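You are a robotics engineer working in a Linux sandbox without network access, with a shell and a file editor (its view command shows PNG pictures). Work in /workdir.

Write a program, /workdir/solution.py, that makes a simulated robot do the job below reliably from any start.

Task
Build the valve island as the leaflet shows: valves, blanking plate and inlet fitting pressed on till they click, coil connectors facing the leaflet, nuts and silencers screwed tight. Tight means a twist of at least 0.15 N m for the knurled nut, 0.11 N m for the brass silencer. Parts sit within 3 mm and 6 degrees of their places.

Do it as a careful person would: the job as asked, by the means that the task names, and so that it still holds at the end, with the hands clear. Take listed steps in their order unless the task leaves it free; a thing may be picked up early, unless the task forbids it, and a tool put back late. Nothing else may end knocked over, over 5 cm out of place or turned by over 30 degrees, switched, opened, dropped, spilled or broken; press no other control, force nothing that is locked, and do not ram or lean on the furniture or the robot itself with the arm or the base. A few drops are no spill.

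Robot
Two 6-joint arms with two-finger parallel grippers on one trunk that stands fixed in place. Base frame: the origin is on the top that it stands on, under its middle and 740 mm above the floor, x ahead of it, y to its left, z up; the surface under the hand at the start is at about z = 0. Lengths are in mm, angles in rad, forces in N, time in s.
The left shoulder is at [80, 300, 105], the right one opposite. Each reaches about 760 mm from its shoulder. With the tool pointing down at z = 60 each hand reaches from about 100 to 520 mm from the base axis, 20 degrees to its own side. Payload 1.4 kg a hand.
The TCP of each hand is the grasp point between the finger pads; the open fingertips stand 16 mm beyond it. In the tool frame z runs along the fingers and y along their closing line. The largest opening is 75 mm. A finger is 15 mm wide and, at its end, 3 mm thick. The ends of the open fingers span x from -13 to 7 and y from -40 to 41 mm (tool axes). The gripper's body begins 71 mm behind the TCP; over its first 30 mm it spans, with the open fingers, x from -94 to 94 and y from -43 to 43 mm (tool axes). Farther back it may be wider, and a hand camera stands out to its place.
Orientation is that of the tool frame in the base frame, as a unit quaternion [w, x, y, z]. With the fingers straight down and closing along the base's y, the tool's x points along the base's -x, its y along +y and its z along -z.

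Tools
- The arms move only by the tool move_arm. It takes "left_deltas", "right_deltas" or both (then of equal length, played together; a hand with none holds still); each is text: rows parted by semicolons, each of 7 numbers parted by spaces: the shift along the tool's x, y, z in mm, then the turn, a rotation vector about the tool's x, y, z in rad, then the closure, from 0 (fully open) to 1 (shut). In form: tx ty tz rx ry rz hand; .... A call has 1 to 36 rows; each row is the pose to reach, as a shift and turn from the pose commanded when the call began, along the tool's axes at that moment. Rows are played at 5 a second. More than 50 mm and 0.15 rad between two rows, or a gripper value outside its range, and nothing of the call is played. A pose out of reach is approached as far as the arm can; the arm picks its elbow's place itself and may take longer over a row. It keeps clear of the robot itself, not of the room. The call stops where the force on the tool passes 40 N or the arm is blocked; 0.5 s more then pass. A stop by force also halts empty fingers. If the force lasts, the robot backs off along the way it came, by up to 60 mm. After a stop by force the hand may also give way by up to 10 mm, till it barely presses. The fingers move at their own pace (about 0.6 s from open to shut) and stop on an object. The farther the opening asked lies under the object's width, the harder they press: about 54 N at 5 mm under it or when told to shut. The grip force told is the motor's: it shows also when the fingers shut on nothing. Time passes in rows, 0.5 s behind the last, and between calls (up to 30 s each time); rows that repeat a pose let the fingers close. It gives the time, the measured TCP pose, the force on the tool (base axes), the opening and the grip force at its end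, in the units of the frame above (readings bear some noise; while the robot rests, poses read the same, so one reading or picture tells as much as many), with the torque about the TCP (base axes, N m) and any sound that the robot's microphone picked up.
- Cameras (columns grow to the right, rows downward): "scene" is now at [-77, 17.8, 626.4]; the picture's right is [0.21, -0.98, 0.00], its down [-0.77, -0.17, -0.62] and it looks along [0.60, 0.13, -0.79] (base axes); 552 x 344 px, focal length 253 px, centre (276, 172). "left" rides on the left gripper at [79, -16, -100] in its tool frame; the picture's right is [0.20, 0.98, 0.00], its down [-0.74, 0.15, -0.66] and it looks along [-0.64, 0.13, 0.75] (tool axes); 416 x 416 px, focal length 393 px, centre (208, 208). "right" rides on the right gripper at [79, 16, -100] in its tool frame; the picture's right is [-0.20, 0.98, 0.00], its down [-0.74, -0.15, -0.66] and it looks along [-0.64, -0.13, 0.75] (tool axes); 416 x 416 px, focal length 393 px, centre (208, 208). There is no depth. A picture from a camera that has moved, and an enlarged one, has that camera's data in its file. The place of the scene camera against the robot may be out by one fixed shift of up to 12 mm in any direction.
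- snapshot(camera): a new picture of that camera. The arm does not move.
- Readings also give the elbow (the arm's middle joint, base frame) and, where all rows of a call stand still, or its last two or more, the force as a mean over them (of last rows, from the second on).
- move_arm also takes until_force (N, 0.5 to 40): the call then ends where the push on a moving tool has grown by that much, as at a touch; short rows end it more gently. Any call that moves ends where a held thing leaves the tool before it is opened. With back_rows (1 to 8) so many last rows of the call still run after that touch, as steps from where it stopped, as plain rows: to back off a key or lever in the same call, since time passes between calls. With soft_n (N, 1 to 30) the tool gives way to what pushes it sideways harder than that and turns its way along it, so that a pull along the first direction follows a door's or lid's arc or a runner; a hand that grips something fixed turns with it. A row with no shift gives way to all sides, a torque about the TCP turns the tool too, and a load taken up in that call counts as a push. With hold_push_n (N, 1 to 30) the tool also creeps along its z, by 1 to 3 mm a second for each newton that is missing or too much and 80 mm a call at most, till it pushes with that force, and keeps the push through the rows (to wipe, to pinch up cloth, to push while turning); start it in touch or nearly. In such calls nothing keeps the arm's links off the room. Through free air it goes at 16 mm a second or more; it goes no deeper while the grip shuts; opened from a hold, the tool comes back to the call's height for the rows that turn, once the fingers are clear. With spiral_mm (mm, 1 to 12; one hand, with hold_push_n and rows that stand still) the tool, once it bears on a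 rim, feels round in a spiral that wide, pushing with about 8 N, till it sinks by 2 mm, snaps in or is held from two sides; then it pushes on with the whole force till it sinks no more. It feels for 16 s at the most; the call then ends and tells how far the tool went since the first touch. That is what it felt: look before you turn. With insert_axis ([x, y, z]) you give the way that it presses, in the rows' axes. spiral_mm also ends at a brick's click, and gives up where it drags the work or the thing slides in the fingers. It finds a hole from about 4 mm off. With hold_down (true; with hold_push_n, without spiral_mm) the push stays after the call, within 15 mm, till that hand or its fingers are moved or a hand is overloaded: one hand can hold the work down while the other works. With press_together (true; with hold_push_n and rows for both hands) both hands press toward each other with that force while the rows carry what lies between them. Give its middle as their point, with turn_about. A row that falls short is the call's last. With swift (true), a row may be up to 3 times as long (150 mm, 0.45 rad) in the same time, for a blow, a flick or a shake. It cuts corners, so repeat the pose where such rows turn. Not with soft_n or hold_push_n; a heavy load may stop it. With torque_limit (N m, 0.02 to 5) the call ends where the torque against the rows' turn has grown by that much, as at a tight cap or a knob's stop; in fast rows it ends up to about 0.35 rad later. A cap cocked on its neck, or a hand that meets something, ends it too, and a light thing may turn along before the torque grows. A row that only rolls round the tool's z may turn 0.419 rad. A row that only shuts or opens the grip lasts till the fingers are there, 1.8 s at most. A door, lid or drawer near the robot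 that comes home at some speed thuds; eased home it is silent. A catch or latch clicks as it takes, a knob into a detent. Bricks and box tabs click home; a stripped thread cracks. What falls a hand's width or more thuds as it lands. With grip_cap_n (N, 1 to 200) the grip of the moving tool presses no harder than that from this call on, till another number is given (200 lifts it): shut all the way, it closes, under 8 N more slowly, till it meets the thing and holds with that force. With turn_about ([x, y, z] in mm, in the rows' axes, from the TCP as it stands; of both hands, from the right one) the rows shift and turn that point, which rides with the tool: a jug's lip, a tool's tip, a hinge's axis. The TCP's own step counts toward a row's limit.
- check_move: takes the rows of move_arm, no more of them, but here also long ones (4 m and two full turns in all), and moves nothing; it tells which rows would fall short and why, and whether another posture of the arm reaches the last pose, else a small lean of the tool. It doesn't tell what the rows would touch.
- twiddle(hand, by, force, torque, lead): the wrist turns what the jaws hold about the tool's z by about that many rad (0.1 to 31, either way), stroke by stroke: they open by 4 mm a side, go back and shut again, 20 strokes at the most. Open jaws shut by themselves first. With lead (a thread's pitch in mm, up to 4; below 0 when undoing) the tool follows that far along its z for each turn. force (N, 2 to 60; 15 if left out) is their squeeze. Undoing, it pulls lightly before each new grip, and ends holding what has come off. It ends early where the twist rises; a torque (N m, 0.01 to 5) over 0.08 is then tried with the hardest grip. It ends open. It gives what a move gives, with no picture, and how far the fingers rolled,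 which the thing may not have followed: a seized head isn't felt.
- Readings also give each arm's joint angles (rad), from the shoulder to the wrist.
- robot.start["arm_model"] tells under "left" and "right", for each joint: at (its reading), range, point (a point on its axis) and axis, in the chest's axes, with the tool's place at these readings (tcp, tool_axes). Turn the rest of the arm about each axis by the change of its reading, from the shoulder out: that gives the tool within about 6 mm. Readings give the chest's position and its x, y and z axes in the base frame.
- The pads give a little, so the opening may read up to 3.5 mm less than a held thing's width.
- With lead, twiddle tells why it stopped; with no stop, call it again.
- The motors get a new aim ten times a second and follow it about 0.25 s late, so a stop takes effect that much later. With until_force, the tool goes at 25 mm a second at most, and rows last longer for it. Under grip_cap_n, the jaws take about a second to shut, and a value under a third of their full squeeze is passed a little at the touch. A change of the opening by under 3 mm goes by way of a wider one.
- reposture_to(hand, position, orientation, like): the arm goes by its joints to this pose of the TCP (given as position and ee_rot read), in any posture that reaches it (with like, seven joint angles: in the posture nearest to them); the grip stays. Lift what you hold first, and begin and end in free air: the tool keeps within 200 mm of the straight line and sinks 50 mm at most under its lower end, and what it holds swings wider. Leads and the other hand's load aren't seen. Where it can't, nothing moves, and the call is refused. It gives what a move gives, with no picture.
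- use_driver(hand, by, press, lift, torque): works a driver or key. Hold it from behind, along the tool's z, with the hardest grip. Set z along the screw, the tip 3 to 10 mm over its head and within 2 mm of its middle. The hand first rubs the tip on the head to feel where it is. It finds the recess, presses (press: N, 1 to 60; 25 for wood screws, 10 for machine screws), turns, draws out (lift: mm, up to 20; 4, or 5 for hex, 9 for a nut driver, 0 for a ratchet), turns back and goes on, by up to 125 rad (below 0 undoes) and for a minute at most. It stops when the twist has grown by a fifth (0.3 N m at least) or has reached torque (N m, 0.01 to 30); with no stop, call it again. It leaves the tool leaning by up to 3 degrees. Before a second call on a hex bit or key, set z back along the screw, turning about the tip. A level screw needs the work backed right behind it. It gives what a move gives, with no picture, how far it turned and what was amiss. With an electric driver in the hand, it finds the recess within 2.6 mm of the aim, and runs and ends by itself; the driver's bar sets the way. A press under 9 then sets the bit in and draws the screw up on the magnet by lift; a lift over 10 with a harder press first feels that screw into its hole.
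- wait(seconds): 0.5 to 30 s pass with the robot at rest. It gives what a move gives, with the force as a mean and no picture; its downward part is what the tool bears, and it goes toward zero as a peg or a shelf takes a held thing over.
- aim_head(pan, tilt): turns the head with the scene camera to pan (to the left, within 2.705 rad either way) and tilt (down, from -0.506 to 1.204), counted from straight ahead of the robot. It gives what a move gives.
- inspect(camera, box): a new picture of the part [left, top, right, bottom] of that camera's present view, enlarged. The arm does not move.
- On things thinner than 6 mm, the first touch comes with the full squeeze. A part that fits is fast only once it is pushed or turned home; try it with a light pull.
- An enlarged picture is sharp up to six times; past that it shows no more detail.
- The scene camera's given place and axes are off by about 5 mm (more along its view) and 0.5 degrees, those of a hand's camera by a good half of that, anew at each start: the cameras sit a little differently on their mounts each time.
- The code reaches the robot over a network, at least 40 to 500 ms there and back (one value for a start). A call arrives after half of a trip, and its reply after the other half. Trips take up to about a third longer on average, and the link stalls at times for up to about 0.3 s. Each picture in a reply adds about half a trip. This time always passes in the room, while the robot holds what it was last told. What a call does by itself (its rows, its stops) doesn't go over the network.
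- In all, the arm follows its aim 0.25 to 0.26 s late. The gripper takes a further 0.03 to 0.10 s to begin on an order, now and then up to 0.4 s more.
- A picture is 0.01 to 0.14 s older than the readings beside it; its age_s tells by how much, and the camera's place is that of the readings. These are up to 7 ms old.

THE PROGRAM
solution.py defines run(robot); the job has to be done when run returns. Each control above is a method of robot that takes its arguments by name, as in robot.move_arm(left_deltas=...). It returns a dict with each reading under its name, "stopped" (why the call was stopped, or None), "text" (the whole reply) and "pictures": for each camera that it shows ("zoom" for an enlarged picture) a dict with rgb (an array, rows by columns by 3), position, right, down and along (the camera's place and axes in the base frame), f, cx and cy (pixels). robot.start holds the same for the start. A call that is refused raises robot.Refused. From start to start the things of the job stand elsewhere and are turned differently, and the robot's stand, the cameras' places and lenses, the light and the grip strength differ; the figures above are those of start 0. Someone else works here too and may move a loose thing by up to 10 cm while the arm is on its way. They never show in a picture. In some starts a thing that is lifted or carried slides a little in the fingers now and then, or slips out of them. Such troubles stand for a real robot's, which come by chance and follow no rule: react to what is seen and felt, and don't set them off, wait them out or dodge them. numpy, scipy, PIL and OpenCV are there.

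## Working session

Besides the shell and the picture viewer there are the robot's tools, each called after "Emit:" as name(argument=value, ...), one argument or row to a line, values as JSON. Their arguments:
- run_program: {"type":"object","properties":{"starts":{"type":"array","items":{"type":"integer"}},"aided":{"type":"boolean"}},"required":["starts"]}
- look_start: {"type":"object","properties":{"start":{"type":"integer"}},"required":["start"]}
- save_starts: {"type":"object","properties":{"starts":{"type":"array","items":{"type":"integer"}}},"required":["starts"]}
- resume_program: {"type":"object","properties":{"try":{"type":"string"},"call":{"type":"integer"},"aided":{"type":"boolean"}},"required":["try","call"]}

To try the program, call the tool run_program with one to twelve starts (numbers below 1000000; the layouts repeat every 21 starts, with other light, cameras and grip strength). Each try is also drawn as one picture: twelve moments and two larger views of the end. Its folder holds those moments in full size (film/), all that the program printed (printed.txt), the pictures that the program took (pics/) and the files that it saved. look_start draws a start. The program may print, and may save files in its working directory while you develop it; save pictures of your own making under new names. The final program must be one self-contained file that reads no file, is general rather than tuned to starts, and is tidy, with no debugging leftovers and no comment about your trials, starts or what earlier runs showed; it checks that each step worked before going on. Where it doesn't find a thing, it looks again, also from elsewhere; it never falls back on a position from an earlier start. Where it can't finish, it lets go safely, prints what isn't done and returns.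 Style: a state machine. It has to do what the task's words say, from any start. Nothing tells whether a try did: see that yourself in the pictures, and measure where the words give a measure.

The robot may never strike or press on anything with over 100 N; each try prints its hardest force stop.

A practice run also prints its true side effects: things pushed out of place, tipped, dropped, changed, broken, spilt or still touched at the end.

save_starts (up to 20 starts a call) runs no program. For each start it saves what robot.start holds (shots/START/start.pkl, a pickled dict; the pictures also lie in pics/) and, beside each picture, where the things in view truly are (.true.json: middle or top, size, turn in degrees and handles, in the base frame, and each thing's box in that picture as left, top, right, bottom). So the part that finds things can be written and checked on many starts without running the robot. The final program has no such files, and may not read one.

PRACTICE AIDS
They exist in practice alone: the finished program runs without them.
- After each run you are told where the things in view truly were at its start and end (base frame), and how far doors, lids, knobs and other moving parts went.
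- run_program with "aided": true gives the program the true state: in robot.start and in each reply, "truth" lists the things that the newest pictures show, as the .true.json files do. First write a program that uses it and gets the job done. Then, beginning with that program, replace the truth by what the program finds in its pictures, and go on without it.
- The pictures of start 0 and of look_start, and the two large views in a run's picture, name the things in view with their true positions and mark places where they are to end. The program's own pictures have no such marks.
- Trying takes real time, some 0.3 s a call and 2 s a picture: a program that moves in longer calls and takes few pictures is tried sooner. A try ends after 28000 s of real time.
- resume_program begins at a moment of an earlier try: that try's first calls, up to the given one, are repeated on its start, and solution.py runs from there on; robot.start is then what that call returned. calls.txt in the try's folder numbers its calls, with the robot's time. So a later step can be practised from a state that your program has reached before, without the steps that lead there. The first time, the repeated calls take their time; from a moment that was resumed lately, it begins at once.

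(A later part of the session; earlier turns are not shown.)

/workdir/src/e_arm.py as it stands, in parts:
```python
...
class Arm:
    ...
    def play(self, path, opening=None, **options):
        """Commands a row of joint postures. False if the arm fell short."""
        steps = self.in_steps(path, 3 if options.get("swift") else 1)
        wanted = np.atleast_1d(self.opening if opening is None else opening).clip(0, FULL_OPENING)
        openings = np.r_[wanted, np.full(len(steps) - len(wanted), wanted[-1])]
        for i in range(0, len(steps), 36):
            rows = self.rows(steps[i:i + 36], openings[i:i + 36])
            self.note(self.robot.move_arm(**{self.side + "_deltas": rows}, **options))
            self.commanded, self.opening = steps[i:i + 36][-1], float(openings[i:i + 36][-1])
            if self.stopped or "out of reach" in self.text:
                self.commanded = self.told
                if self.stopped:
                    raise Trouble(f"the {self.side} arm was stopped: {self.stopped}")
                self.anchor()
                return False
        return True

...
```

```bash
cd /workdir && awk '/^== 606/{on=1} /^== 632/{on=0} /^== 753/{on=1} /^== 78/{on=0} on' runs/036_start4/log.txt | grep -v "check_move\|in reach" | sed 's/move_arm//' | cut -c1-130; grep -B2 -A2 "^dipped 0.97 \[" runs/036_start5/log.txt | head -5
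```

```text
== 606 t855 SEAT yellow valve
   #607  4 t 856.90 F (-1.20 0.20 1.30) M (0.04 0.02 0.02) w 7.90 58.30 (439.70 -208.40 109.30)
down [0.0 0.2 3.6 0.4 -0.4 0.3] ()
   #608  4 t 858.40 F (0.00 -0.30 3.10) M (-0.01 0.05 -0.03) w 7.90 57.90 (439.50 -207.90 109.00)
   #609  4 t 859.90 F (0.30 0.90 4.60) M (-0.08 0.07 -0.01) w 7.90 57.70 (439.30 -206.70 108.30)
   #610  4 t 861.40 F (0.30 -0.60 4.10) M (-0.14 0.03 -0.04) w 7.90 57.80 (439.60 -206.90 107.70)
   #611  4 t 862.90 F (1.60 0.20 6.40) M (-0.19 0.04 -0.02) w 7.90 58.30 (439.30 -206.30 106.50)
   #612  4 t 864.50 F (-0.10 0.30 0.40) M (-0.02 -0.02 -0.02) w 7.90 57.60 (439.90 -208.40 109.40)
pushed [0.2 0.2 3.7 0.4 -0.4 0.2] ()
   #613  3 t 866.00 F (-1.10 -0.60 -0.50) M (0.02 -0.02 0.02) w 26.80 0.10 (439.70 -208.60 109.50)
   #614  8 t 868.30 F (1.80 1.00 0.60) M (0.02 0.02 0.02) w 26.80 0.00 (440.40 -208.40 142.90)
== 614 t868 VERIFY yellow valve
island 0.98 262 [-0.7 0.5 0.5 0.1 0.1 0.0]
seated 0.77 [0.1 -0.1 5.2 2.3 0.8 -0.1]
== 616 t868 PRESS yellow valve
   #617  1 t 870.70 F (0.80 0.70 0.80) M (-0.02 0.04 -0.02) w 13.90 0.10 (440.70 -209.20 142.40)
   #619  11 t 873.90 F (1.50 -0.10 0.60) M (0.02 0.01 0.07) w 13.90 0.00 (429.50 -228.90 123.70)
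   #620  5 t 875.60 F (0.90 0.60 -0.30) M (-0.03 -0.01 0.03) w 13.90 0.10 (429.80 -227.80 102.40)
island 0.97 360 [1.0 -0.0 0.3 0.2 -0.0 -0.1]
   #622  2 t 877.20 F (-0.20 0.30 -0.40) M (-0.05 -0.02 -0.01) w 13.90 0.10 (428.90 -226.70 102.10)
   #623  2 t 878.30 F (1.20 0.70 0.10) M (-0.03 -0.03 -0.04) w 13.90 0.10 (429.30 -226.70 101.60)
   #624  3 t 879.60 F (-1.20 -0.60 0.50) M (0.02 -0.02 -0.01) w 13.90 0.00 (428.60 -226.80 96.70)
   #625  4 t 881.10 F (1.70 0.20 5.80) M (-0.05 0.03 -0.01) w 13.90 0.00 (429.00 -225.90 96.30)
   #626  4 t 882.60 F (1.00 -0.80 7.60) M (0.00 0.00 -0.05) w 13.90 0.30 (429.10 -226.40 95.40)
   #627  4 t 884.10 F (0.30 0.60 11.40) M (0.01 0.03 0.00) w 13.90 0.50 (429.30 -225.60 93.40)
   #628  4 t 885.70 F (3.00 1.40 20.10) M (-0.14 -0.05 -0.01) w 13.90 0.00 (428.50 -225.00 88.10)
  !628 heard: snap
   #629  4 t 887.20 F (0.50 0.70 2.90) M (-0.01 -0.07 0.01) w 13.80 0.10 (428.70 -226.50 92.00)
pressed [-0.6 1.0 0.2] (([423.5 -239.2 78.7] True False))
   #630  9 t 889.70 F (0.00 0.30 -0.20) M (0.04 -0.01 -0.04) w 13.90 0.00 (430.60 -225.80 138.60)
== 630 t889 VERIFY yellow valve
island 0.97 246 [0.8 -0.9 0.4 -0.2 0.2 -0.0]
seated 0.76 [0.1 0.2 -0.8 0.3 0.1 0.1]
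== 753 t1040 SEAT green valve
   #754  4 t 1042.10 F (0.40 -0.60 3.30) M (-0.02 -0.01 0.00) w 25.60 57.80 (395.60 -196.00 73.70)
down [-0.0 0.4 3.9 -0.3 0.0 0.1] ()
   #755  4 t 1043.60 F (-1.40 -0.60 1.90) M (-0.04 -0.02 0.03) w 25.60 57.80 (395.50 -196.30 73.40)
   #756  4 t 1045.20 F (-0.20 -0.50 3.80) M (0.01 0.01 -0.01) w 25.60 58.00 (395.30 -196.10 73.20)
   #757  4 t 1046.70 F (0.80 -0.30 4.80) M (0.01 0.04 0.01) w 25.60 57.90 (395.10 -195.90 72.70)
   #758  4 t 1048.20 F (0.00 -0.40 8.10) M (0.00 0.02 0.01) w 25.60 58.10 (395.00 -195.80 71.80)
   #759  4 t 1049.80 F (-1.00 -1.00 0.90) M (-0.02 0.00 0.01) w 25.60 57.70 (395.30 -195.40 73.50)
pushed [-0.3 1.0 3.7 -0.3 0.0 0.2] ()
   #760  3 t 1051.30 F (-0.70 -0.90 0.00) M (-0.03 0.00 0.02) w 38.50 0.00 (395.30 -195.20 73.50)
   #761  13 t 1054.60 F (-0.10 0.10 0.30) M (-0.04 -0.02 -0.02) w 38.50 0.10 (396.20 -196.20 144.30)
== 761 t1054 VERIFY green valve
island 0.78 437 [0.7 0.4 0.1 -0.1 -0.0 -0.2]
seated 0.68 [0.2 -0.3 4.8 0.9 0.9 0.4]
== 763 t1054 PRESS green valve
   #764  1 t 1056.50 F (-0.20 -0.10 -0.30) M (0.00 -0.01 -0.05) w 13.70 0.00 (396.40 -197.00 144.30)
   #766  4 t 1058.30 F (-0.60 -1.00 -1.40) M (0.00 -0.02 0.02) w 13.70 0.20 (395.40 -192.20 120.90)
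   #767  5 t 1060.00 F (1.20 0.80 0.40) M (0.00 -0.01 0.00) w 13.70 0.00 (396.00 -192.20 102.20)
island 0.85 644 [1.0 0.1 0.2 0.1 -0.1 -0.1]
   #769  2 t 1061.50 F (0.30 0.10 0.70) M (0.03 0.04 0.03) w 13.70 0.10 (396.10 -191.70 100.10)
   #770  2 t 1062.70 F (0.90 0.70 0.30) M (0.00 0.00 -0.02) w 13.70 0.10 (397.40 -192.60 100.40)
   #771  3 t 1064.00 F (-2.30 -1.40 0.50) M (0.06 -0.02 -0.02) w 13.70 0.80 (397.10 -193.20 96.50)
   #772  4 t 1065.50 F (-2.00 0.20 3.10) M (0.01 -0.02 0.01) w 13.70 0.60 (396.90 -193.00 96.20)
   #773  4 t 1067.00 F (0.50 0.10 6.90) M (0.03 -0.03 -0.05) w 13.70 0.20 (397.20 -192.40 95.60)
   #774  4 t 1068.50 F (-0.90 -0.10 11.20) M (0.00 -0.03 -0.01) w 13.70 0.20 (396.80 -192.20 93.70)
   #775  4 t 1070.10 F (-0.90 1.00 16.00) M (-0.03 -0.02 -0.01) w 13.70 0.00 (396.80 -191.60 88.30)
  !775 heard: snap
   #776  4 t 1071.60 F (1.70 0.30 6.00) M (-0.03 0.02 0.01) w 13.70 0.00 (396.80 -191.80 91.90)
pressed [-0.6 1.0 0.5] (([392.5 -207.6 79.0] True False))
   #777  9 t 1074.10 F (1.20 0.70 0.30) M (0.00 0.01 0.00) w 13.70 0.00 (397.90 -192.40 140.00)
== 777 t1074 VERIFY green valve
island 0.84 541 [0.9 0.4 0.2 0.0 0.0 0.0]
seated 0.82 [0.1 -0.1 -0.2 0.1 0.0 -0.0]
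== 779 t1074 CHOOSE green valve
== 779 t1074 FETCH blue valve
fetch right blue tilt 0.04 width 26.00 34.00 3.18 True
   #780  1 t 1077.10 F (-1.40 0.50 -0.10) M (0.03 -0.05 -0.01) w 33.60 0.10 (397.70 -193.10 139.60)
   #782  19 t 1082.00 F (-2.60 -2.30 -1.50) M (0.02 -0.02 -0.02) w 33.60 0.10 (397.40 -93.10 113.90)
   #783  5 t 1083.80 F (0.80 0.40 1.20) M (0.00 0.02 -0.03) w 33.60 0.00 (399.90 -90.90 100.60)
locate 0.83 [-3.4 2.6 0.7 0.4 0.1 0.2]
   #785  9 t 1086.70 F (0.10 0.40 0.80) M (-0.03 -0.03 -0.01) w 33.60 0.00 (398.30 -90.30 67.10)
   #786  4 t 1088.20 F (-1.20 -0.80 -0.40) M (-0.02 -0.03 0.03) w 33.60 0.00 (396.60 -91.20 61.50)
   #787  2 t 1089.30 F (-1.40 -0.80 -1.10) M (0.00 0.00 -0.02) w 33.60 0.00 (396.10 -90.30 61.00)
   #788  2 t 1090.40 F (-0.30 0.90 0.10) M (0.00 0.00 -0.01) w 33.60 0.10 (396.30 -90.00 61.00)
   #789  4 t 1092.00 F (-0.50 -0.10 -0.20) M (0.04 0.00 0.02) w 33.60 0.20 (396.30 -90.10 53.70)
   #790  2 t 1093.10 F (-1.30 -1.40 -0.60) M (0.02 -0.06 0.01) w 33.60 0.00 (396.30 -90.50 53.30)
   #791  2 t 1094.20 F (0.00 -0.40 0.40) M (0.02 0.02 0.05) w 33.60 0.00 (395.80 -89.50 52.90)
   #792  3 t 1095.50 F (-1.10 0.60 -0.40) M (-0.03 -0.02 0.02) w 33.60 0.00 (395.50 -89.60 49.60)
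locate 0.87 [-0.6 -0.1 0.2 -0.3 0.2 -0.0]
   #794  4 t 1097.40 F (0.30 1.10 -0.30) M (-0.01 0.03 0.01) w 33.60 0.10 (396.10 -87.80 44.00)
   #795  2 t 1098.50 F (-1.10 -1.00 0.50) M (0.01 -0.01 0.04) w 33.60 0.00 (393.60 -89.80 44.20)
   #796  2 t 1099.70 F (-0.10 0.50 -0.60) M (0.03 0.03 -0.02) w 33.60 0.10 (395.80 -88.20 44.50)
   #797  4 t 1101.20 F (-0.40 -1.40 -0.70) M (0.02 -0.03 0.00) w 33.60 0.00 (396.00 -88.20 41.00)
   #798  4 t 1102.70 F (-0.90 -0.20 0.50) M (0.01 -0.01 -0.01) w 33.60 0.10 (394.70 -88.80 38.60)
   #799  2 t 1103.90 F (0.30 0.70 0.50) M (-0.01 0.02 -0.05) w 33.60 0.10 (394.70 -89.20 37.30)
at grip [-0.3 -0.5 0.4 -0.2 0.3 -0.1]
   #800  1 t 1105.30 F (-0.20 -0.90 -0.80) M (-0.05 0.00 0.00) w 25.60 58.00 (394.40 -89.30 37.30)
   #801  6 t 1107.20 F (1.30 1.30 -1.30) M (-0.01 0.00 0.06) w 25.60 58.00 (393.30 -90.10 54.20)
load 0.84 [0.2 -0.8 -0.3 0.6 0.3 -0.2] 25.60
== 802 t1107 INSERT blue valve
   #804  19 t 1112.50 F (0.10 -1.20 -1.10) M (-0.02 0.04 0.01) w 25.60 57.90 (282.90 -102.90 107.00)
  !804 heard: pop
   #805  5 t 1114.50 F (0.10 -0.20 -1.40) M (0.00 0.02 0.05) w 25.60 57.60 (282.20 -102.60 90.70)
sight 0.94 461 [-0.4 -0.2 -0.4 -0.2 0.3 0.4]
load 0.82 [-0.1 0.0 0.1 -0.1 0.0 0.1] 25.60
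island 0.92 474 [0.2 -0.2 0.5 0.2 -0.2 -0.4]
   #809  4 t 1117.50 F (1.00 1.60 -1.20) M (0.00 0.02 0.00) w 25.60 58.30 (282.40 -102.30 85.30)
   #810  4 t 1119.00 F (-0.60 0.00 -1.00) M (-0.02 -0.01 0.00) w 25.60 57.90 (282.00 -102.20 84.60)
   #811  2 t 1120.10 F (-0.20 -0.90 -1.40) M (-0.01 0.03 -0.01) w 25.60 57.90 (281.20 -102.80 84.40)
   #812  2 t 1121.20 F (0.10 1.20 -1.50) M (-0.01 0.03 0.03) w 25.60 58.00 (281.60 -102.30 84.50)
   #813  2 t 1122.30 F (-0.50 -1.10 -1.10) M (-0.01 0.00 0.00) w 25.60 57.60 (281.10 -103.00 84.60)
   #814  2 t 1123.50 F (-0.40 -0.20 -1.80) M (-0.01 0.03 -0.01) w 25.60 58.40 (281.10 -103.00 84.50)
   #815  2 t 1124.60 F (-0.70 -1.00 -1.90) M (-0.07 0.03 0.02) w 25.60 57.90 (281.70 -102.40 84.50)
settled True [-0.1 0.2 -1.1 -0.3 0.5 -0.1]
load 0.82 [0.0 0.1 -0.0 -0.2 0.0 -0.0] 25.60
island 0.91 460 [0.9 -0.3 0.2 0.2 -0.2 -0.3]
   #818  2 t 1126.50 F (-0.80 0.50 -1.80) M (-0.02 0.03 -0.02) w 25.60 57.60 (281.80 -101.80 84.70)
   #819  2 t 1127.60 F (-0.30 -0.50 -1.60) M (-0.01 0.01 0.00) w 25.60 58.10 (282.10 -102.20 84.70)
   #820  2 t 1128.70 F (-0.60 -0.70 -1.10) M (-0.01 0.01 -0.03) w 25.60 58.00 (282.50 -102.60 84.50)
settled True [0.3 0.1 0.7 -0.6 0.2 0.1]
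   #821  6 t 1130.60 F (-1.40 -1.00 2.30) M (0.07 -0.02 0.00) w 25.60 58.00 (281.10 -102.80 74.00)
dipped 6.25 [-0.8 0.3 1.4 -0.6 1.0 -0.0]
== 821 t1130 SEAT blue valve
   #822  3 t 1131.90 F (-0.80 -0.20 0.60) M (0.02 -0.03 -0.02) w 25.60 58.30 (281.50 -103.30 74.40)
down [-0.5 -0.3 1.3 0.1 0.1 -0.1] (([282.7 -124.1 96.5] False True))
   #823  4 t 1133.50 F (-0.70 -0.60 1.30) M (0.02 0.01 -0.01) w 25.60 58.00 (281.10 -103.10 74.00)
   #824  4 t 1135.00 F (-0.30 0.20 3.20) M (0.02 0.00 0.03) w 25.60 58.30 (280.80 -102.50 73.80)
   #825  4 t 1136.50 F (1.60 1.10 6.20) M (-0.18 0.29 -0.03) w 25.60 58.60 (281.00 -102.70 72.60)
  !825 heard: snap
   #826  4 t 1138.00 F (-0.20 -0.20 0.00) M (-0.12 0.33 -0.02) w 25.60 57.90 (281.30 -102.70 73.20)
pushed [-0.8 0.4 0.1 0.1 0.2 -0.1] ()
   #827  3 t 1139.50 F (-0.80 -1.50 -0.80) M (-0.01 -0.02 0.00) w 38.70 0.10 (281.30 -102.50 73.30)
   #828  12 t 1142.70 F (0.20 -0.40 -1.20) M (0.02 -0.02 -0.05) w 38.70 0.10 (282.70 -102.70 135.90)
== 828 t1142 VERIFY blue valve
island 0.87 493 [0.6 -0.2 0.9 -0.0 -0.2 -0.3]
seated 0.84 [0.1 0.0 0.1 0.3 0.2 -0.0]
== 830 t1142 CHOOSE blue valve
== 830 t1142 EXAMINE coil on the blue valve
   #832  17 t 1148.10 F (-2.60 0.40 -1.10) M (0.02 0.00 0.03) w 38.70 0.10 (446.10 -371.50 103.60)
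examine coil ((0.49 [7.2 -8.1 -0.2 -0.0 -0.0 -0.3]))
== 833 t1148 CHOOSE coil on the blue valve
== 833 t1148 FETCH coil on the blue valve
fetch right coil tilt -10.02 width 24 42 9.00 True
   #834  1 t 1150.40 F (0.50 -1.80 0.40) M (-0.01 0.03 -0.02) w 41.70 0.10 (446.30 -370.40 103.80)
   #836  6 t 1152.60 F (2.00 -1.00 0.00) M (0.02 0.03 0.02) w 41.70 0.00 (487.70 -385.20 72.30)
   #837  5 t 1154.40 F (-1.30 0.70 -1.40) M (0.02 0.03 0.06) w 41.70 0.10 (487.30 -385.20 54.40)
locate 0.80 [0.6 -2.0 -1.1 -1.1 -0.4 -0.9]
   #839  4 t 1156.30 F (0.10 0.20 1.60) M (0.01 0.00 0.00) w 41.70 0.00 (490.10 -388.40 50.50)
   #840  5 t 1158.00 F (0.60 -0.60 0.60) M (0.03 0.01 -0.01) w 41.70 0.10 (488.40 -387.30 37.50)
locate 0.75 [0.7 0.9 0.4 -0.3 -0.2 0.2]
   #842  5 t 1160.10 F (0.10 -0.10 0.00) M (0.00 0.00 -0.01) w 41.70 0.20 (489.60 -386.90 29.90)
   #843  2 t 1161.20 F (-0.60 0.00 0.10) M (0.04 -0.05 -0.03) w 41.70 0.10 (490.80 -387.60 28.80)
   #844  2 t 1162.40 F (2.00 -0.40 0.10) M (0.00 0.05 0.01) w 41.70 0.00 (489.80 -387.10 26.90)
   #845  2 t 1163.50 F (0.70 -0.30 0.00) M (0.03 0.03 0.00) w 41.70 0.10 (489.50 -386.90 26.40)
at grip [0.1 0.4 1.0 0.1 0.1 -0.1]
   #846  1 t 1164.90 F (-0.20 0.40 -0.50) M (-0.02 -0.01 0.04) w 23.20 57.80 (489.50 -386.80 26.40)
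   #847  6 t 1166.80 F (0.40 0.10 -1.40) M (0.01 0.01 0.01) w 23.20 58.30 (489.60 -386.90 46.60)
load 0.82 [0.3 -1.1 0.7 0.4 0.2 0.6] 23.20
== 848 t1166 INSERT coil on the blue valve
   #850  22 t 1172.70 F (0.40 0.00 0.10) M (-0.01 0.01 0.02) w 23.20 58.00 (307.10 -78.60 166.80)
   #851  5 t 1174.40 F (-0.80 0.40 -0.50) M (0.01 0.01 -0.03) w 23.20 58.50 (308.40 -76.70 146.40)
sight 0.88 396 [-0.7 -0.9 -0.5 0.0 0.1 0.2]
load 0.78 [0.1 -0.0 -0.1 0.1 0.0 -0.1] 23.20
island 0.88 399 [0.2 0.3 0.6 -0.0 -0.1 -0.2]
   #855  4 t 1177.20 F (1.00 -0.40 -0.40) M (0.03 0.00 -0.01) w 23.20 58.00 (308.20 -76.60 142.50)
   #856  4 t 1178.80 F (0.50 0.60 -0.40) M (0.01 0.02 0.00) w 23.20 57.70 (308.40 -73.90 141.30)
   #857  2 t 1179.90 F (0.30 -0.30 0.00) M (0.03 0.01 -0.02) w 23.20 58.00 (307.40 -75.30 141.00)
   #858  2 t 1181.00 F (0.10 -1.30 -0.20) M (-0.02 -0.04 -0.02) w 23.20 57.90 (308.00 -74.70 141.00)
settled True [0.0 0.3 -0.6 -0.5 0.4 0.1]
load 0.79 [-0.0 -0.1 0.0 0.1 -0.0 0.0] 23.20
island 0.88 397 [0.0 0.1 0.4 -0.0 -0.0 -0.2]
settled True [-0.1 -0.3 1.2 -0.6 0.2 -0.0]
   #861  6 t 1183.70 F (-0.40 -0.10 -1.90) M (0.03 -0.03 -0.01) w 23.20 58.00 (308.80 -74.10 127.40)
dipped 8.43 [0.5 0.7 29.8 -1.2 1.1 0.0]
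== 861 t1183 SEAT coil on the blue valve
   #862  13 t 1187.20 F (0.50 2.40 2.50) M (-0.06 -0.02 -0.03) w 23.20 57.90 (309.90 -73.90 97.60)
down [1.7 0.3 -0.5 -0.6 0.2 -0.2] ()
   #863  4 t 1188.70 F (-0.30 0.10 2.60) M (-0.05 -0.04 0.00) w 23.20 58.10 (309.20 -73.40 96.90)
   #864  4 t 1190.20 F (-0.90 -1.00 0.50) M (0.01 0.01 -0.05) w 23.20 57.70 (309.20 -73.10 97.30)
pushed [1.0 1.1 -0.8 -0.5 0.2 0.1] ()
   #865  3 t 1191.70 F (-1.00 0.40 -0.80) M (0.04 -0.04 -0.02) w 42.10 0.00 (309.40 -73.30 97.30)
   #866  8 t 1194.00 F (-0.50 -0.50 -1.00) M (0.02 -0.02 0.01) w 42.10 0.10 (309.90 -73.40 131.80)
== 866 t1194 VERIFY coil on the blue valve
island 0.78 373 [0.4 0.1 0.2 -0.0 0.0 -0.2]
seated 0.83 [-0.3 0.2 -0.2 0.3 -0.8 0.6]
== 868 t1194 CHOOSE coil on the blue valve
== 868 t1194 EXAMINE coil on the red valve
   #870  20 t 1200.10 F (-1.90 0.00 -1.60) M (0.02 -0.03 0.00) w 42.10 0.10 (467.00 -158.20 148.40)
examine coil ((0.53 [-2.2 -5.7 -0.2 0.0 -0.1 1.8]) (0.59 [54.8 -59.7 -0.0 -0.0 0.0 81.5]))
== 871 t1200 CHOOSE coil on the red valve
hemmed in coil [582.5 -266.2 13.9]
== 871 t1200 EXAMINE coil on the red valve
   #873  11 t 1204.50 F (0.70 0.30 0.80) M (-0.02 0.01 -0.01) w 42.10 0.10 (496.10 -251.40 141.20)
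examine coil ((0.57 [1.4 2.2 -0.2 0.0 0.1 0.8]))
== 874 t1204 CHOOSE coil on the red valve
hemmed in coil [584.0 -264.1 13.7]
== 874 t1204 FETCH coil on the red valve
fetch right coil tilt -10.00 width 24 42 9.00 True
   #876  15 t 1211.20 F (-2.90 -1.20 -1.80) M (-0.02 -0.01 -0.03) w 42.10 0.10 (532.20 -206.50 76.50)
   #877  5 t 1213.00 F (-2.50 0.10 -0.90) M (0.01 -0.01 -0.02) w 42.10 0.10 (529.80 -207.40 54.40)
locate 0.83 [-0.4 7.8 0.1 1.1 -0.4 0.5]
   #879  4 t 1214.90 F (2.90 0.50 2.40) M (-0.02 0.01 0.03) w 42.10 0.10 (532.60 -199.30 49.70)
   #880  5 t 1216.50 F (3.50 0.60 0.20) M (0.01 0.06 0.00) w 42.10 0.10 (530.70 -199.70 32.70)
   #881  4 t 1218.10 F (2.20 1.20 0.60) M (-0.02 0.02 0.00) w 42.10 0.00 (530.30 -198.60 35.00)
locate 0.81 [0.5 0.3 0.9 0.3 -0.0 -0.0]
   #883  4 t 1220.00 F (-1.10 -0.10 0.00) M (0.00 0.02 0.00) w 42.10 0.00 (530.30 -198.00 27.10)
   #884  2 t 1221.10 F (-1.90 -0.30 -0.50) M (0.05 -0.05 -0.01) w 42.10 0.10 (531.60 -197.20 26.90)
at grip [0.2 0.8 0.2 -0.3 0.2 -0.0]
   #885  1 t 1222.50 F (-0.50 -0.70 0.10) M (-0.02 -0.01 -0.02) w 23.20 57.70 (531.60 -197.10 27.10)
   #886  6 t 1224.50 F (-2.30 0.00 -1.40) M (-0.03 0.00 0.00) w 23.20 57.60 (531.70 -197.10 52.00)
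load 0.83 [-0.6 -1.0 1.3 0.1 0.5 0.2] 23.20
== 887 t1224 INSERT coil on the red valve
   #889  14 t 1228.70 F (2.00 0.50 0.70) M (0.02 0.01 0.02) w 23.20 58.00 (342.00 -110.50 165.30)
   #890  5 t 1230.50 F (0.20 0.00 -1.60) M (-0.01 -0.01 0.04) w 23.20 58.00 (342.80 -110.90 142.10)
< truncated lines 208-417 >
....30 0.20) M (0.01 -0.02 0.00) w 39.80 0.10 (665.40 -180.60 43.30)
   #1063  2 t 1499.40 F (1.80 0.80 1.00) M (-0.01 -0.02 0.00) w 39.80 0.10 (665.50 -181.00 43.30)
   #1064  4 t 1500.90 F (-0.10 -0.80 -0.70) M (0.03 -0.03 0.01) w 39.80 0.10 (666.30 -180.70 42.90)
   #1065  2 t 1502.00 F (0.00 1.30 -0.10) M (-0.03 0.01 0.02) w 39.80 0.00 (666.00 -181.90 39.40)
   #1066  2 t 1503.20 F (0.60 -0.20 0.90) M (-0.02 -0.01 0.02) w 39.80 0.20 (666.30 -181.60 38.90)
   #1067  2 t 1504.50 F (-1.30 -0.30 -0.30) M (0.00 -0.04 0.03) w 39.80 0.10 (666.00 -182.80 39.40)
   #1068  2 t 1505.70 F (-1.90 -0.20 0.80) M (0.02 -0.03 -0.03) w 39.80 0.00 (665.00 -181.50 35.50)
   #1069  2 t 1506.80 F (-1.80 0.10 0.20) M (0.03 0.01 0.01) w 39.80 0.20 (665.20 -181.80 35.50)
   #1070  2 t 1507.90 F (0.30 0.40 -0.30) M (-0.01 0.02 0.02) w 39.80 0.10 (665.30 -181.70 35.60)
   #1071  2 t 1509.00 F (-0.70 -0.20 -0.50) M (-0.02 0.01 0.01) w 39.80 0.10 (665.40 -181.60 35.60)
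   #1072  2 t 1510.10 F (1.00 -0.60 1.00) M (-0.03 0.02 -0.05) w 39.80 0.10 (665.10 -181.80 36.30)
at grip [-0.2 -0.2 -0.6 -0.7 -0.1 -0.5]
   #1073  1 t 1511.00 F (1.10 0.50 -0.60) M (0.00 0.00 -0.05) w 21.80 57.90 (665.20 -182.20 36.30)
   #1074  6 t 1512.90 F (-0.90 -0.20 -1.50) M (-0.01 -0.01 -0.01) w 21.80 57.90 (663.80 -182.70 51.70)
load 0.95 [-0.8 -1.0 0.2 0.6 0.8 -1.1] 21.80
== 1075 t1512 SET_DOWN nut on the coil on the yellow valve
   #1077  29 t 1520.60 F (-0.20 0.20 0.10) M (0.05 0.03 0.02) w 21.80 58.00 (338.30 -425.30 48.10)
   #1078  5 t 1522.30 F (0.10 -0.30 0.40) M (0.06 0.05 -0.03) w 21.80 58.30 (337.20 -424.10 31.00)
load 0.63 [0.2 0.8 -6.7 0.5 2.4 -1.1] 21.80
   #1080  6 t 1524.60 F (-0.20 1.20 5.40) M (0.53 -0.11 0.14) w 21.80 57.90 (335.20 -429.50 21.20)
   #1081  3 t 1525.90 F (-1.10 0.00 5.40) M (0.53 -0.14 0.08) w 21.80 57.40 (334.60 -429.50 20.60)
set down [-1.0 0.7 5.1 -0.1 0.7 0.6]
   #1082  3 t 1527.20 F (0.40 1.20 2.70) M (0.02 0.11 -0.06) w 40.60 0.00 (334.70 -429.10 21.90)
   #1083  8 t 1529.50 F (0.20 0.70 0.10) M (-0.01 0.01 -0.01) w 40.60 0.00 (335.30 -429.00 57.70)
== 1083 t1529 EXAMINE nut on the coil on the yellow valve
   #1085  16 t 1533.80 F (-0.90 0.10 -1.10) M (-0.05 0.00 0.01) w 40.60 0.10 (311.00 -426.60 100.90)
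examine nut ((0.46 [26.8 88.4 -0.1 0.6 -0.5 89.6]) (0.44 [-0.8 -2.1 -0.1 0.6 -0.5 88.3]))
== 1086 t1533 CHOOSE nut on the coil on the yellow valve
TROUBLE the coil can't be got at
== 1086 t1533 RECOVER coil on the yellow valve
   #1087 reposture_to 1 t 1535.90 F (-0.70 -0.40 0.40) M (-0.01 0.02 -0.01) w 40.60 0.10 (311.20 -426.90 101.10)
   #1088  8 t 1538.20 F (0.10 -0.40 0.50) M (0.00 -0.02 0.00) w 40.60 0.00 (311.60 -426.60 135.00)
== 1088 t1538 CHOOSE coil on the yellow valve
== 1088 t1538 EXAMINE coil on the yellow valve
   #1090  14 t 1542.10 F (-2.50 0.00 -0.20) M (0.03 -0.01 0.01) w 40.60 0.10 (496.30 -230.50 144.70)
examine coil ((0.62 [-0.6 0.4 -0.2 -0.0 -0.0 0.7]))
== 1091 t1542 CHOOSE coil on the yellow valve
== 1091 t1542 FETCH coil on the yellow valve
fetch right coil tilt -20.02 width 24 42 2.59 False
   #1092  1 t 1544.30 F (-2.10 -0.60 -0.90) M (0.01 0.02 0.01) w 41.70 0.00 (496.60 -230.00 145.10)
   #1094  10 t 1547.30 F (1.80 0.20 0.60) M (-0.01 0.04 0.02) w 41.70 0.00 (595.70 -227.10 72.70)
   #1095  5 t 1549.10 F (-1.90 -0.10 -0.80) M (-0.02 0.02 -0.01) w 41.70 0.20 (598.80 -227.80 65.40)
locate 0.65 [1.4 -0.1 1.4 -0.6 -0.5 0.1]
   #1097  3 t 1550.80 F (-4.00 -0.90 -0.50) M (-0.02 0.00 0.01) w 41.70 0.00 (598.80 -229.80 65.30)
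   #1098  2 t 1551.80 F (2.40 0.80 1.40) M (0.02 0.03 0.00) w 41.70 0.10 (600.70 -229.50 65.30)
   #1099  4 t 1553.40 F (3.00 0.10 1.10) M (-0.02 0.02 -0.01) w 41.70 0.00 (599.10 -229.90 53.80)
   #1100  2 t 1554.70 F (1.50 -0.50 -0.40) M (-0.04 -0.02 0.02) w 41.70 0.10 (598.00 -230.00 53.40)
   #1101  2 t 1555.80 F (-1.40 -0.10 -0.70) M (-0.01 0.00 0.09) w 41.70 0.10 (599.50 -228.60 54.90)
   #1102  2 t 1556.90 F (-2.40 -1.30 -1.00) M (0.00 -0.04 0.03) w 41.70 0.00 (599.40 -228.40 56.30)
   #1103  2 t 1558.00 F (0.20 0.10 0.70) M (0.03 -0.01 -0.04) w 41.70 0.00 (600.40 -229.60 56.50)
   #1104  3 t 1559.50 F (-2.00 0.00 0.30) M (-0.01 -0.04 0.02) w 41.70 0.10 (601.80 -228.70 57.50)
   #1105  4 t 1561.10 F (-1.50 -0.50 -0.80) M (-0.02 -0.01 -0.01) w 41.70 0.00 (597.00 -229.10 45.50)
   #1106  2 t 1562.20 F (-1.70 -0.60 -0.80) M (-0.02 -0.06 0.01) w 41.70 0.10 (599.60 -229.30 49.70)
   #1107  3 t 1563.50 F (3.70 0.40 0.60) M (-0.03 0.03 -0.02) w 41.70 0.10 (599.00 -229.80 40.10)
   #1108  2 t 1564.70 F (0.60 1.30 0.70) M (0.01 0.02 0.01) w 41.70 0.00 (599.60 -229.50 44.20)
   #1109  3 t 1566.00 F (-1.10 -0.20 -1.20) M (0.00 -0.01 -0.01) w 41.70 0.10 (599.90 -229.50 44.40)
   #1110  2 t 1567.10 F (1.00 -0.40 1.10) M (0.01 0.00 0.01) w 41.70 0.10 (600.00 -229.20 40.80)
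at grip [-0.2 0.2 0.3 -0.0 -0.0 -0.0]
   #1111  1 t 1568.60 F (-3.50 -0.30 0.20) M (-0.01 0.02 0.00) w 23.40 57.90 (599.80 -229.20 40.70)
   #1112  6 t 1570.50 F (-2.30 -0.30 -2.30) M (0.00 -0.05 -0.01) w 23.20 57.60 (596.10 -229.40 50.70)
load 0.69 [-1.2 -0.0 -0.2 0.6 -1.9 1.8] 23.20
== 1113 t1570 SET_DOWN coil on the yellow valve
   #1115  31 t 1578.20 F (-0.10 0.80 -0.30) M (-0.01 0.02 -0.01) w 23.20 58.10 (151.80 44.00 70.80)
   #1116  5 t 1579.90 F (-1.20 -0.70 -0.60) M (0.00 -0.04 0.00) w 23.20 57.70 (151.20 45.80 55.30)
load 0.67 [0.6 -0.2 0.1 0.2 1.8 -0.8] 23.20
   #1118  6 t 1582.20 F (0.50 -0.10 0.90) M (-0.02 -0.03 -0.01) w 23.20 58.20 (152.70 45.70 43.10)
   #1119  3 t 1583.50 F (0.80 -0.70 2.40) M (0.04 0.01 0.00) w 23.20 57.80 (151.70 45.80 42.40)
set down [-1.4 -0.9 2.0 -0.3 0.0 -0.2]
   #1120  3 t 1585.00 F (0.90 0.90 -0.50) M (0.00 0.00 -0.04) w 42.30 0.00 (151.60 45.40 40.90)
   #1121  7 t 1587.20 F (0.10 0.00 -1.30) M (0.04 0.02 0.02) w 42.30 0.20 (151.10 43.00 68.70)
== 1121 t1587 EXAMINE coil on the yellow valve
   #1123  14 t 1591.00 F (-0.10 -0.20 -0.30) M (-0.01 0.02 0.02) w 42.30 0.10 (149.00 11.20 113.00)
examine coil ((0.65 [4.3 0.7 -0.5 0.4 -0.1 -0.1]))
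== 1124 t1591 CHOOSE coil on the yellow valve
== 1124 t1591 FETCH coil on the yellow valve
fetch right coil tilt -9.99 width 24 42 9.00 True
   #1126  16 t 1595.90 F (0.40 -0.60 0.20) M (-0.03 0.04 0.06) w 42.30 0.10 (158.80 47.20 76.40)
   #1127  5 t 1597.60 F (-1.40 -0.50 -0.30) M (0.01 0.02 0.05) w 42.30 0.00 (157.10 47.60 61.70)
locate 0.83 [0.9 -4.7 1.4 -0.5 -0.8 -0.3]
   #1129  4 t 1599.60 F (-0.50 -0.30 0.20) M (-0.01 0.04 0.03) w 42.30 0.10 (158.30 44.80 56.30)
   #1130  5 t 1601.30 F (-0.50 -1.70 0.10) M (0.01 0.01 0.03) w 42.30 0.00 (158.40 44.40 45.90)
locate 0.79 [-0.0 -0.2 -0.1 -0.2 0.1 0.0]
   #1132  6 t 1603.60 F (-0.50 -1.00 0.20) M (0.01 -0.02 -0.02) w 42.30 0.00 (158.70 44.00 35.50)
   #1133  4 t 1605.20 F (-0.90 -1.50 0.50) M (0.05 -0.01 0.02) w 42.30 0.10 (160.00 46.10 35.30)
   #1134  2 t 1606.20 F (-0.40 0.90 0.00) M (-0.03 0.00 0.00) w 42.30 0.00 (159.20 44.70 32.40)
at grip [-0.4 0.7 0.6 0.1 -0.1 0.0]
   #1135  1 t 1607.70 F (-0.10 0.70 -0.70) M (-0.05 0.02 0.01) w 23.20 57.60 (159.20 44.70 32.40)
   #1136  6 t 1609.60 F (-0.50 -0.20 -0.60) M (0.05 0.00 0.01) w 23.20 58.50 (158.90 43.00 52.90)
load 0.88 [0.0 -1.1 -0.3 0.4 0.0 0.4] 23.20
== 1137 t1609 INSERT coil on the yellow valve
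   #1139  22 t 1615.60 F (-0.30 -0.10 -1.70) M (-0.01 0.00 0.00) w 23.20 58.10 (443.30 -215.40 159.80)
   #1140  5 t 1617.30 F (-0.30 0.20 -0.70) M (0.00 -0.03 0.00) w 23.20 57.70 (442.70 -215.40 142.30)
sight 0.86 273 [-0.8 0.2 -0.3 -0.0 -0.1 -0.0]
load 0.83 [-0.1 -0.0 0.4 0.1 0.3 -0.0] 23.20
island 0.88 254 [0.5 -0.2 0.2 0.0 0.0 0.0]
   #1144  4 t 1620.30 F (1.40 -0.40 0.70) M (-0.01 0.04 0.00) w 23.20 58.00 (442.30 -215.60 138.60)
   #1145  4 t 1621.80 F (1.40 0.40 -0.50) M (0.04 -0.06 -0.02) w 23.20 57.90 (442.40 -215.40 137.30)
   #1146  2 t 1623.00 F (-1.60 -0.50 -0.40) M (0.01 0.00 -0.04) w 23.20 57.80 (442.30 -215.30 136.90)
   #1147  2 t 1624.10 F (-0.40 -0.20 -0.60) M (0.00 -0.01 -0.01) w 23.20 57.90 (442.50 -215.70 138.90)
   #1148  2 t 1625.20 F (-0.50 0.50 -0.60) M (0.00 0.01 0.01) w 23.20 58.20 (442.40 -215.30 138.80)
settled True [-0.4 0.1 0.3 0.1 0.2 0.1]
load 0.79 [0.1 0.0 -0.0 0.0 0.0 0.0] 23.20
island 0.87 284 [0.3 -0.5 0.2 0.1 0.1 -0.1]
   #1151  2 t 1627.10 F (1.80 2.00 0.20) M (-0.02 0.03 0.00) w 23.20 58.30 (442.70 -215.60 136.50)
settled True [-0.1 0.2 -0.3 -0.1 0.5 0.2]
   #1152  6 t 1629.00 F (-0.80 0.40 -0.20) M (-0.01 -0.02 -0.01) w 23.20 57.90 (443.50 -215.40 127.30)
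dipped 5.78 [0.4 0.3 32.3 -0.0 0.5 0.2]
== 1152 t1629 SEAT coil on the yellow valve
   #1153  14 t 1632.60 F (-0.60 -0.20 -0.80) M (-0.01 0.03 0.01) w 23.20 58.10 (443.40 -215.30 98.30)
down [0.8 0.3 2.9 0.2 -0.8 0.2] ()
   #1154  4 t 1634.10 F (0.70 1.00 0.40) M (-0.01 0.03 -0.02) w 23.20 57.90 (443.50 -215.00 97.70)
   #1155  4 t 1635.60 F (0.90 0.60 1.10) M (0.00 0.01 -0.02) w 23.20 57.90 (443.60 -214.80 98.20)
pushed [1.0 0.9 2.8 0.3 -0.8 0.2] ()
   #1156  3 t 1637.10 F (0.50 0.40 -0.20) M (-0.02 -0.01 -0.02) w 36.10 0.00 (443.60 -215.10 98.10)
   #1157  8 t 1639.50 F (-0.50 0.20 0.90) M (0.01 0.01 0.03) w 36.10 0.00 (444.30 -215.20 139.70)
== 1157 t1639 VERIFY coil on the yellow valve
island 0.85 237 [0.1 -0.9 -0.5 -0.0 0.2 -0.1]
seated 0.78 [-0.3 0.2 -0.6 -0.2 -1.1 0.5]
== 1159 t1639 CHOOSE coil on the yellow valve
== 1159 t1639 FETCH nut on the coil on the blue valve
fetch right nut tilt -9.99 width 22 40 9.00 True
   #1160  1 t 1641.30 F (-0.80 0.50 -0.20) M (-0.02 0.00 0.00) w 40.20 0.10 (444.00 -215.60 139.90)
   #1162  28 t 1648.00 F (0.30 0.60 -0.60) M (0.03 0.01 0.01) w 40.20 0.00 (363.00 -343.50 64.70)
   #1163  5 t 1649.70 F (-0.90 0.50 -0.30) M (0.00 -0.03 0.00) w 40.20 0.20 (361.30 -344.20 46.00)
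locate 0.93 [1.0 -1.6 -0.5 -0.4 0.4 3.7]
   #1165  3 t 1651.40 F (0.50 0.90 0.00) M (-0.03 -0.02 0.00) w 40.20 0.00 (362.70 -346.10 45.40)
   #1166  4 t 1652.90 F (-1.10 -0.30 -0.30) M (0.02 0.02 0.01) w 40.20 0.00 (362.20 -346.00 34.20)
   #1167  5 t 1654.60 F (-1.30 0.10 0.00) M (0.03 -0.05 0.02) w 40.20 0.00 (362.80 -346.10 26.50)
   #1168  2 t 1655.70 F (0.50 0.00 0.00) M (0.01 0.04 0.02) w 40.20 0.00 (364.00 -346.30 25.20)
at grip [0.3 -0.1 1.1 0.0 -0.4 0.2]
   #1169  1 t 1657.10 F (0.50 0.40 -0.10) M (-0.02 -0.02 -0.01) w 21.30 58.40 (363.80 -346.30 25.20)
   #1170  6 t 1659.10 F (-0.60 0.10 -0.30) M (0.04 0.00 -0.04) w 21.30 57.30 (362.40 -346.30 49.90)
load 0.98 [-0.2 -0.6 -0.3 0.1 -0.6 -0.6] 21.30
== 1171 t1659 INSERT nut on the coil on the blue valve
   #1173  36 t 1667.70 F (-1.70 -1.50 -1.20) M (0.00 0.01 -0.04) w 21.30 58.10 (310.40 -80.40 163.70)
   #1174  5 t 1669.40 F (0.20 -0.80 -1.10) M (-0.02 0.02 0.02) w 21.30 58.40 (310.30 -79.50 143.80)
sight 0.87 243 [1.4 -1.6 -0.3 -0.6 -0.2 -0.0]
load 0.94 [0.1 0.0 -0.1 0.0 0.1 -0.2] 21.30
island 0.89 243 [-1.6 2.6 -0.5 0.4 0.1 0.0]
   #1178  4 t 1672.30 F (1.00 0.30 -1.40) M (0.00 -0.02 0.00) w 21.30 58.00 (308.50 -77.20 139.60)
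   #1179  2 t 1673.40 F (-0.50 0.00 0.10) M (-0.01 -0.01 0.01) w 21.30 58.20 (308.60 -77.10 139.50)
   #1180  2 t 1674.50 F (-0.10 -0.70 -1.00) M (0.00 0.00 0.00) w 21.30 57.80 (309.40 -76.40 139.50)
   #1181  2 t 1675.60 F (0.40 0.10 0.40) M (0.01 -0.01 -0.01) w 21.30 57.80 (307.80 -76.90 139.50)
   #1182  2 t 1676.80 F (-0.40 0.90 0.00) M (-0.01 -0.03 -0.02) w 21.30 58.20 (308.00 -76.50 139.60)
   #1183  2 t 1677.90 F (-0.30 -0.90 0.50) M (-0.02 -0.01 0.00) w 21.30 57.30 (308.80 -76.10 139.40)
settled True [0.3 0.1 0.6 -0.2 0.4 0.2]
load 0.96 [-0.1 -0.0 0.1 -0.0 -0.0 -0.0] 21.30
island 0.92 233 [-1.9 2.2 -0.5 0.3 0.2 -0.0]
   #1186  2 t 1679.80 F (0.40 0.20 0.10) M (-0.01 -0.02 0.03) w 21.30 57.60 (307.90 -75.50 139.20)
   #1187  2 t 1680.90 F (-0.20 0.30 -0.20) M (-0.01 -0.04 -0.01) w 21.30 57.90 (307.20 -76.40 138.60)
   #1188  2 t 1682.10 F (0.20 -0.80 -0.40) M (-0.02 -0.02 0.03) w 21.30 58.20 (308.50 -76.60 138.70)
settled True [0.0 -0.4 1.4 -0.6 0.2 -0.1]
   #1189  6 t 1684.00 F (-0.60 -1.70 3.60) M (0.03 0.02 0.00) w 21.30 58.40 (308.70 -76.00 130.60)
  !1189 heard: pop
dipped 2.75 [-0.1 -0.0 7.3 -0.5 0.2 0.0]
== 1189 t1684 SEAT nut on the coil on the blue valve
   #1190  4 t 1685.50 F (0.40 -0.70 1.50) M (0.05 -0.03 0.03) w 21.30 58.20 (308.50 -75.80 131.10)
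   #1191  2 t 1686.70 F (-0.10 1.00 1.00) M (0.07 -0.07 0.02) w 21.40 30.60 (308.80 -75.70 131.60)
   #1192  14 t 1690.20 F (-0.40 -0.30 0.90) M (0.02 -0.02 0.03) w 21.40 30.60 (311.40 -72.90 131.10)
first stroke 180.00 7.67
   #1193  3 t 1691.80 F (0.70 0.30 -0.20) M (-0.03 -0.05 -0.02) w 40.50 0.00 (311.40 -72.30 131.10)
   #1194  6 t 1693.70 F (0.50 -0.60 0.70) M (0.02 0.00 0.01) w 40.50 0.10 (310.90 -72.70 160.10)
== 1194 t1693 VERIFY nut on the coil on the blue valve
island 0.90 228 [-0.8 -2.9 1.1 -0.2 -0.3 0.0]
seated 0.97 [0.1 0.3 7.7 -0.2 0.2 -0.3]
== 1196 t1693 SCREW nut on the coil on the blue valve
strokes 210.00 0.00
   #1197  1 t 1696.20 F (0.30 0.00 0.70) M (-0.02 0.01 -0.01) w 35.50 0.00 (310.70 -72.60 160.00)
   #1199  31 t 1703.50 F (0.20 0.10 0.50) M (0.00 0.02 -0.01) w 35.50 0.00 (307.80 -79.20 179.30)
   #1200  5 t 1705.20 F (0.80 1.00 1.20) M (-0.01 0.01 -0.05) w 35.50 0.20 (308.70 -78.00 161.40)
   #1201  7 t 1707.30 F (0.00 0.90 1.10) M (0.03 -0.01 -0.06) w 35.50 0.00 (308.40 -77.80 132.90)
   #1202  2 t 1708.40 F (-0.30 -0.90 0.30) M (0.01 0.01 -0.03) w 21.80 27.40 (308.50 -76.60 132.90)
   #1203  17 t 1712.50 F (0.50 0.90 1.50) M (0.07 -0.04 0.08) w 21.80 27.20 (312.60 -77.00 129.90)
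stroke 0.08 21.80 [0.5 0.9 -0.6 0.1 -0.3 0.9]
   #1204  1 t 1714.00 F (-0.20 -0.10 1.20) M (0.00 0.01 -0.01) w 34.60 0.00 (312.50 -76.70 129.70)
   #1205  7 t 1716.10 F (-1.30 -0.50 -0.90) M (0.02 0.00 -0.03) w 34.60 0.10 (312.60 -77.60 163.80)
== 1205 t1716 CHOOSE nut on the coil on the blue valve
== 1205 t1716 VERIFY blue valve
island 0.78 256 [-3.0 4.3 7.8 0.1 0.1 -0.1]
seated 0.59 [0.1 -0.2 0.4 4.0 3.5 -1.2]
== 1207 t1716 PRESS blue valve
TROUBLE no room to press
== 1207 t1716 RECOVER blue valve
   #1208 reposture_to 1 t 1718.00 F (-0.70 0.40 -0.40) M (-0.01 0.00 -0.01) w 34.60 0.00 (312.70 -77.50 164.00)
== 1208 t1718 CHOOSE blue valve
== 1208 t1718 VERIFY blue valve
island 0.73 256 [-2.8 4.4 7.9 0.2 0.1 -0.1]
seated 0.56 [0.1 -0.3 0.5 3.6 3.4 -1.0]
== 1210 t1718 PRESS blue valve
TROUBLE no room to press
== 1210 t1718 RECOVER blue valve
   #1211 reposture_to 1 t 1719.80 F (-0.40 0.30 -0.60) M (0.03 -0.01 0.02) w 34.60 0.10 (312.70 -77.50 164.00)
== 1211 t1719 CHOOSE blue valve
== 1211 t1719 VERIFY blue valve
island 0.76 261 [-2.8 4.3 7.8 0.2 0.1 -0.2]
seated 0.58 [0.1 -0.3 0.5 3.6 3.2 -1.1]
== 1213 t1719 PRESS blue valve
TROUBLE no room to press
== 1213 t1719 RECOVER blue valve
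stopped by hook
settled True [-0.0 0.2 0.7 -0.0 -0.1 -0.1]
   #357 move_arm 6 t 552.60 F (-1.40 -1.70 3.10) M (0.03 -0.02 -0.04) w 25.50 49.70 (462.40 -270.60 70.10)
dipped 0.97 [-1.1 -0.5 6.2 -0.2 -0.1 -0.2]
   #358 move_arm 3 t 553.90 F (-1.30 -0.30 3.50) M (0.08 -0.01 -0.04) w 25.50 50.20 (462.40 -270.80 70.10)
dipped 0.97
```

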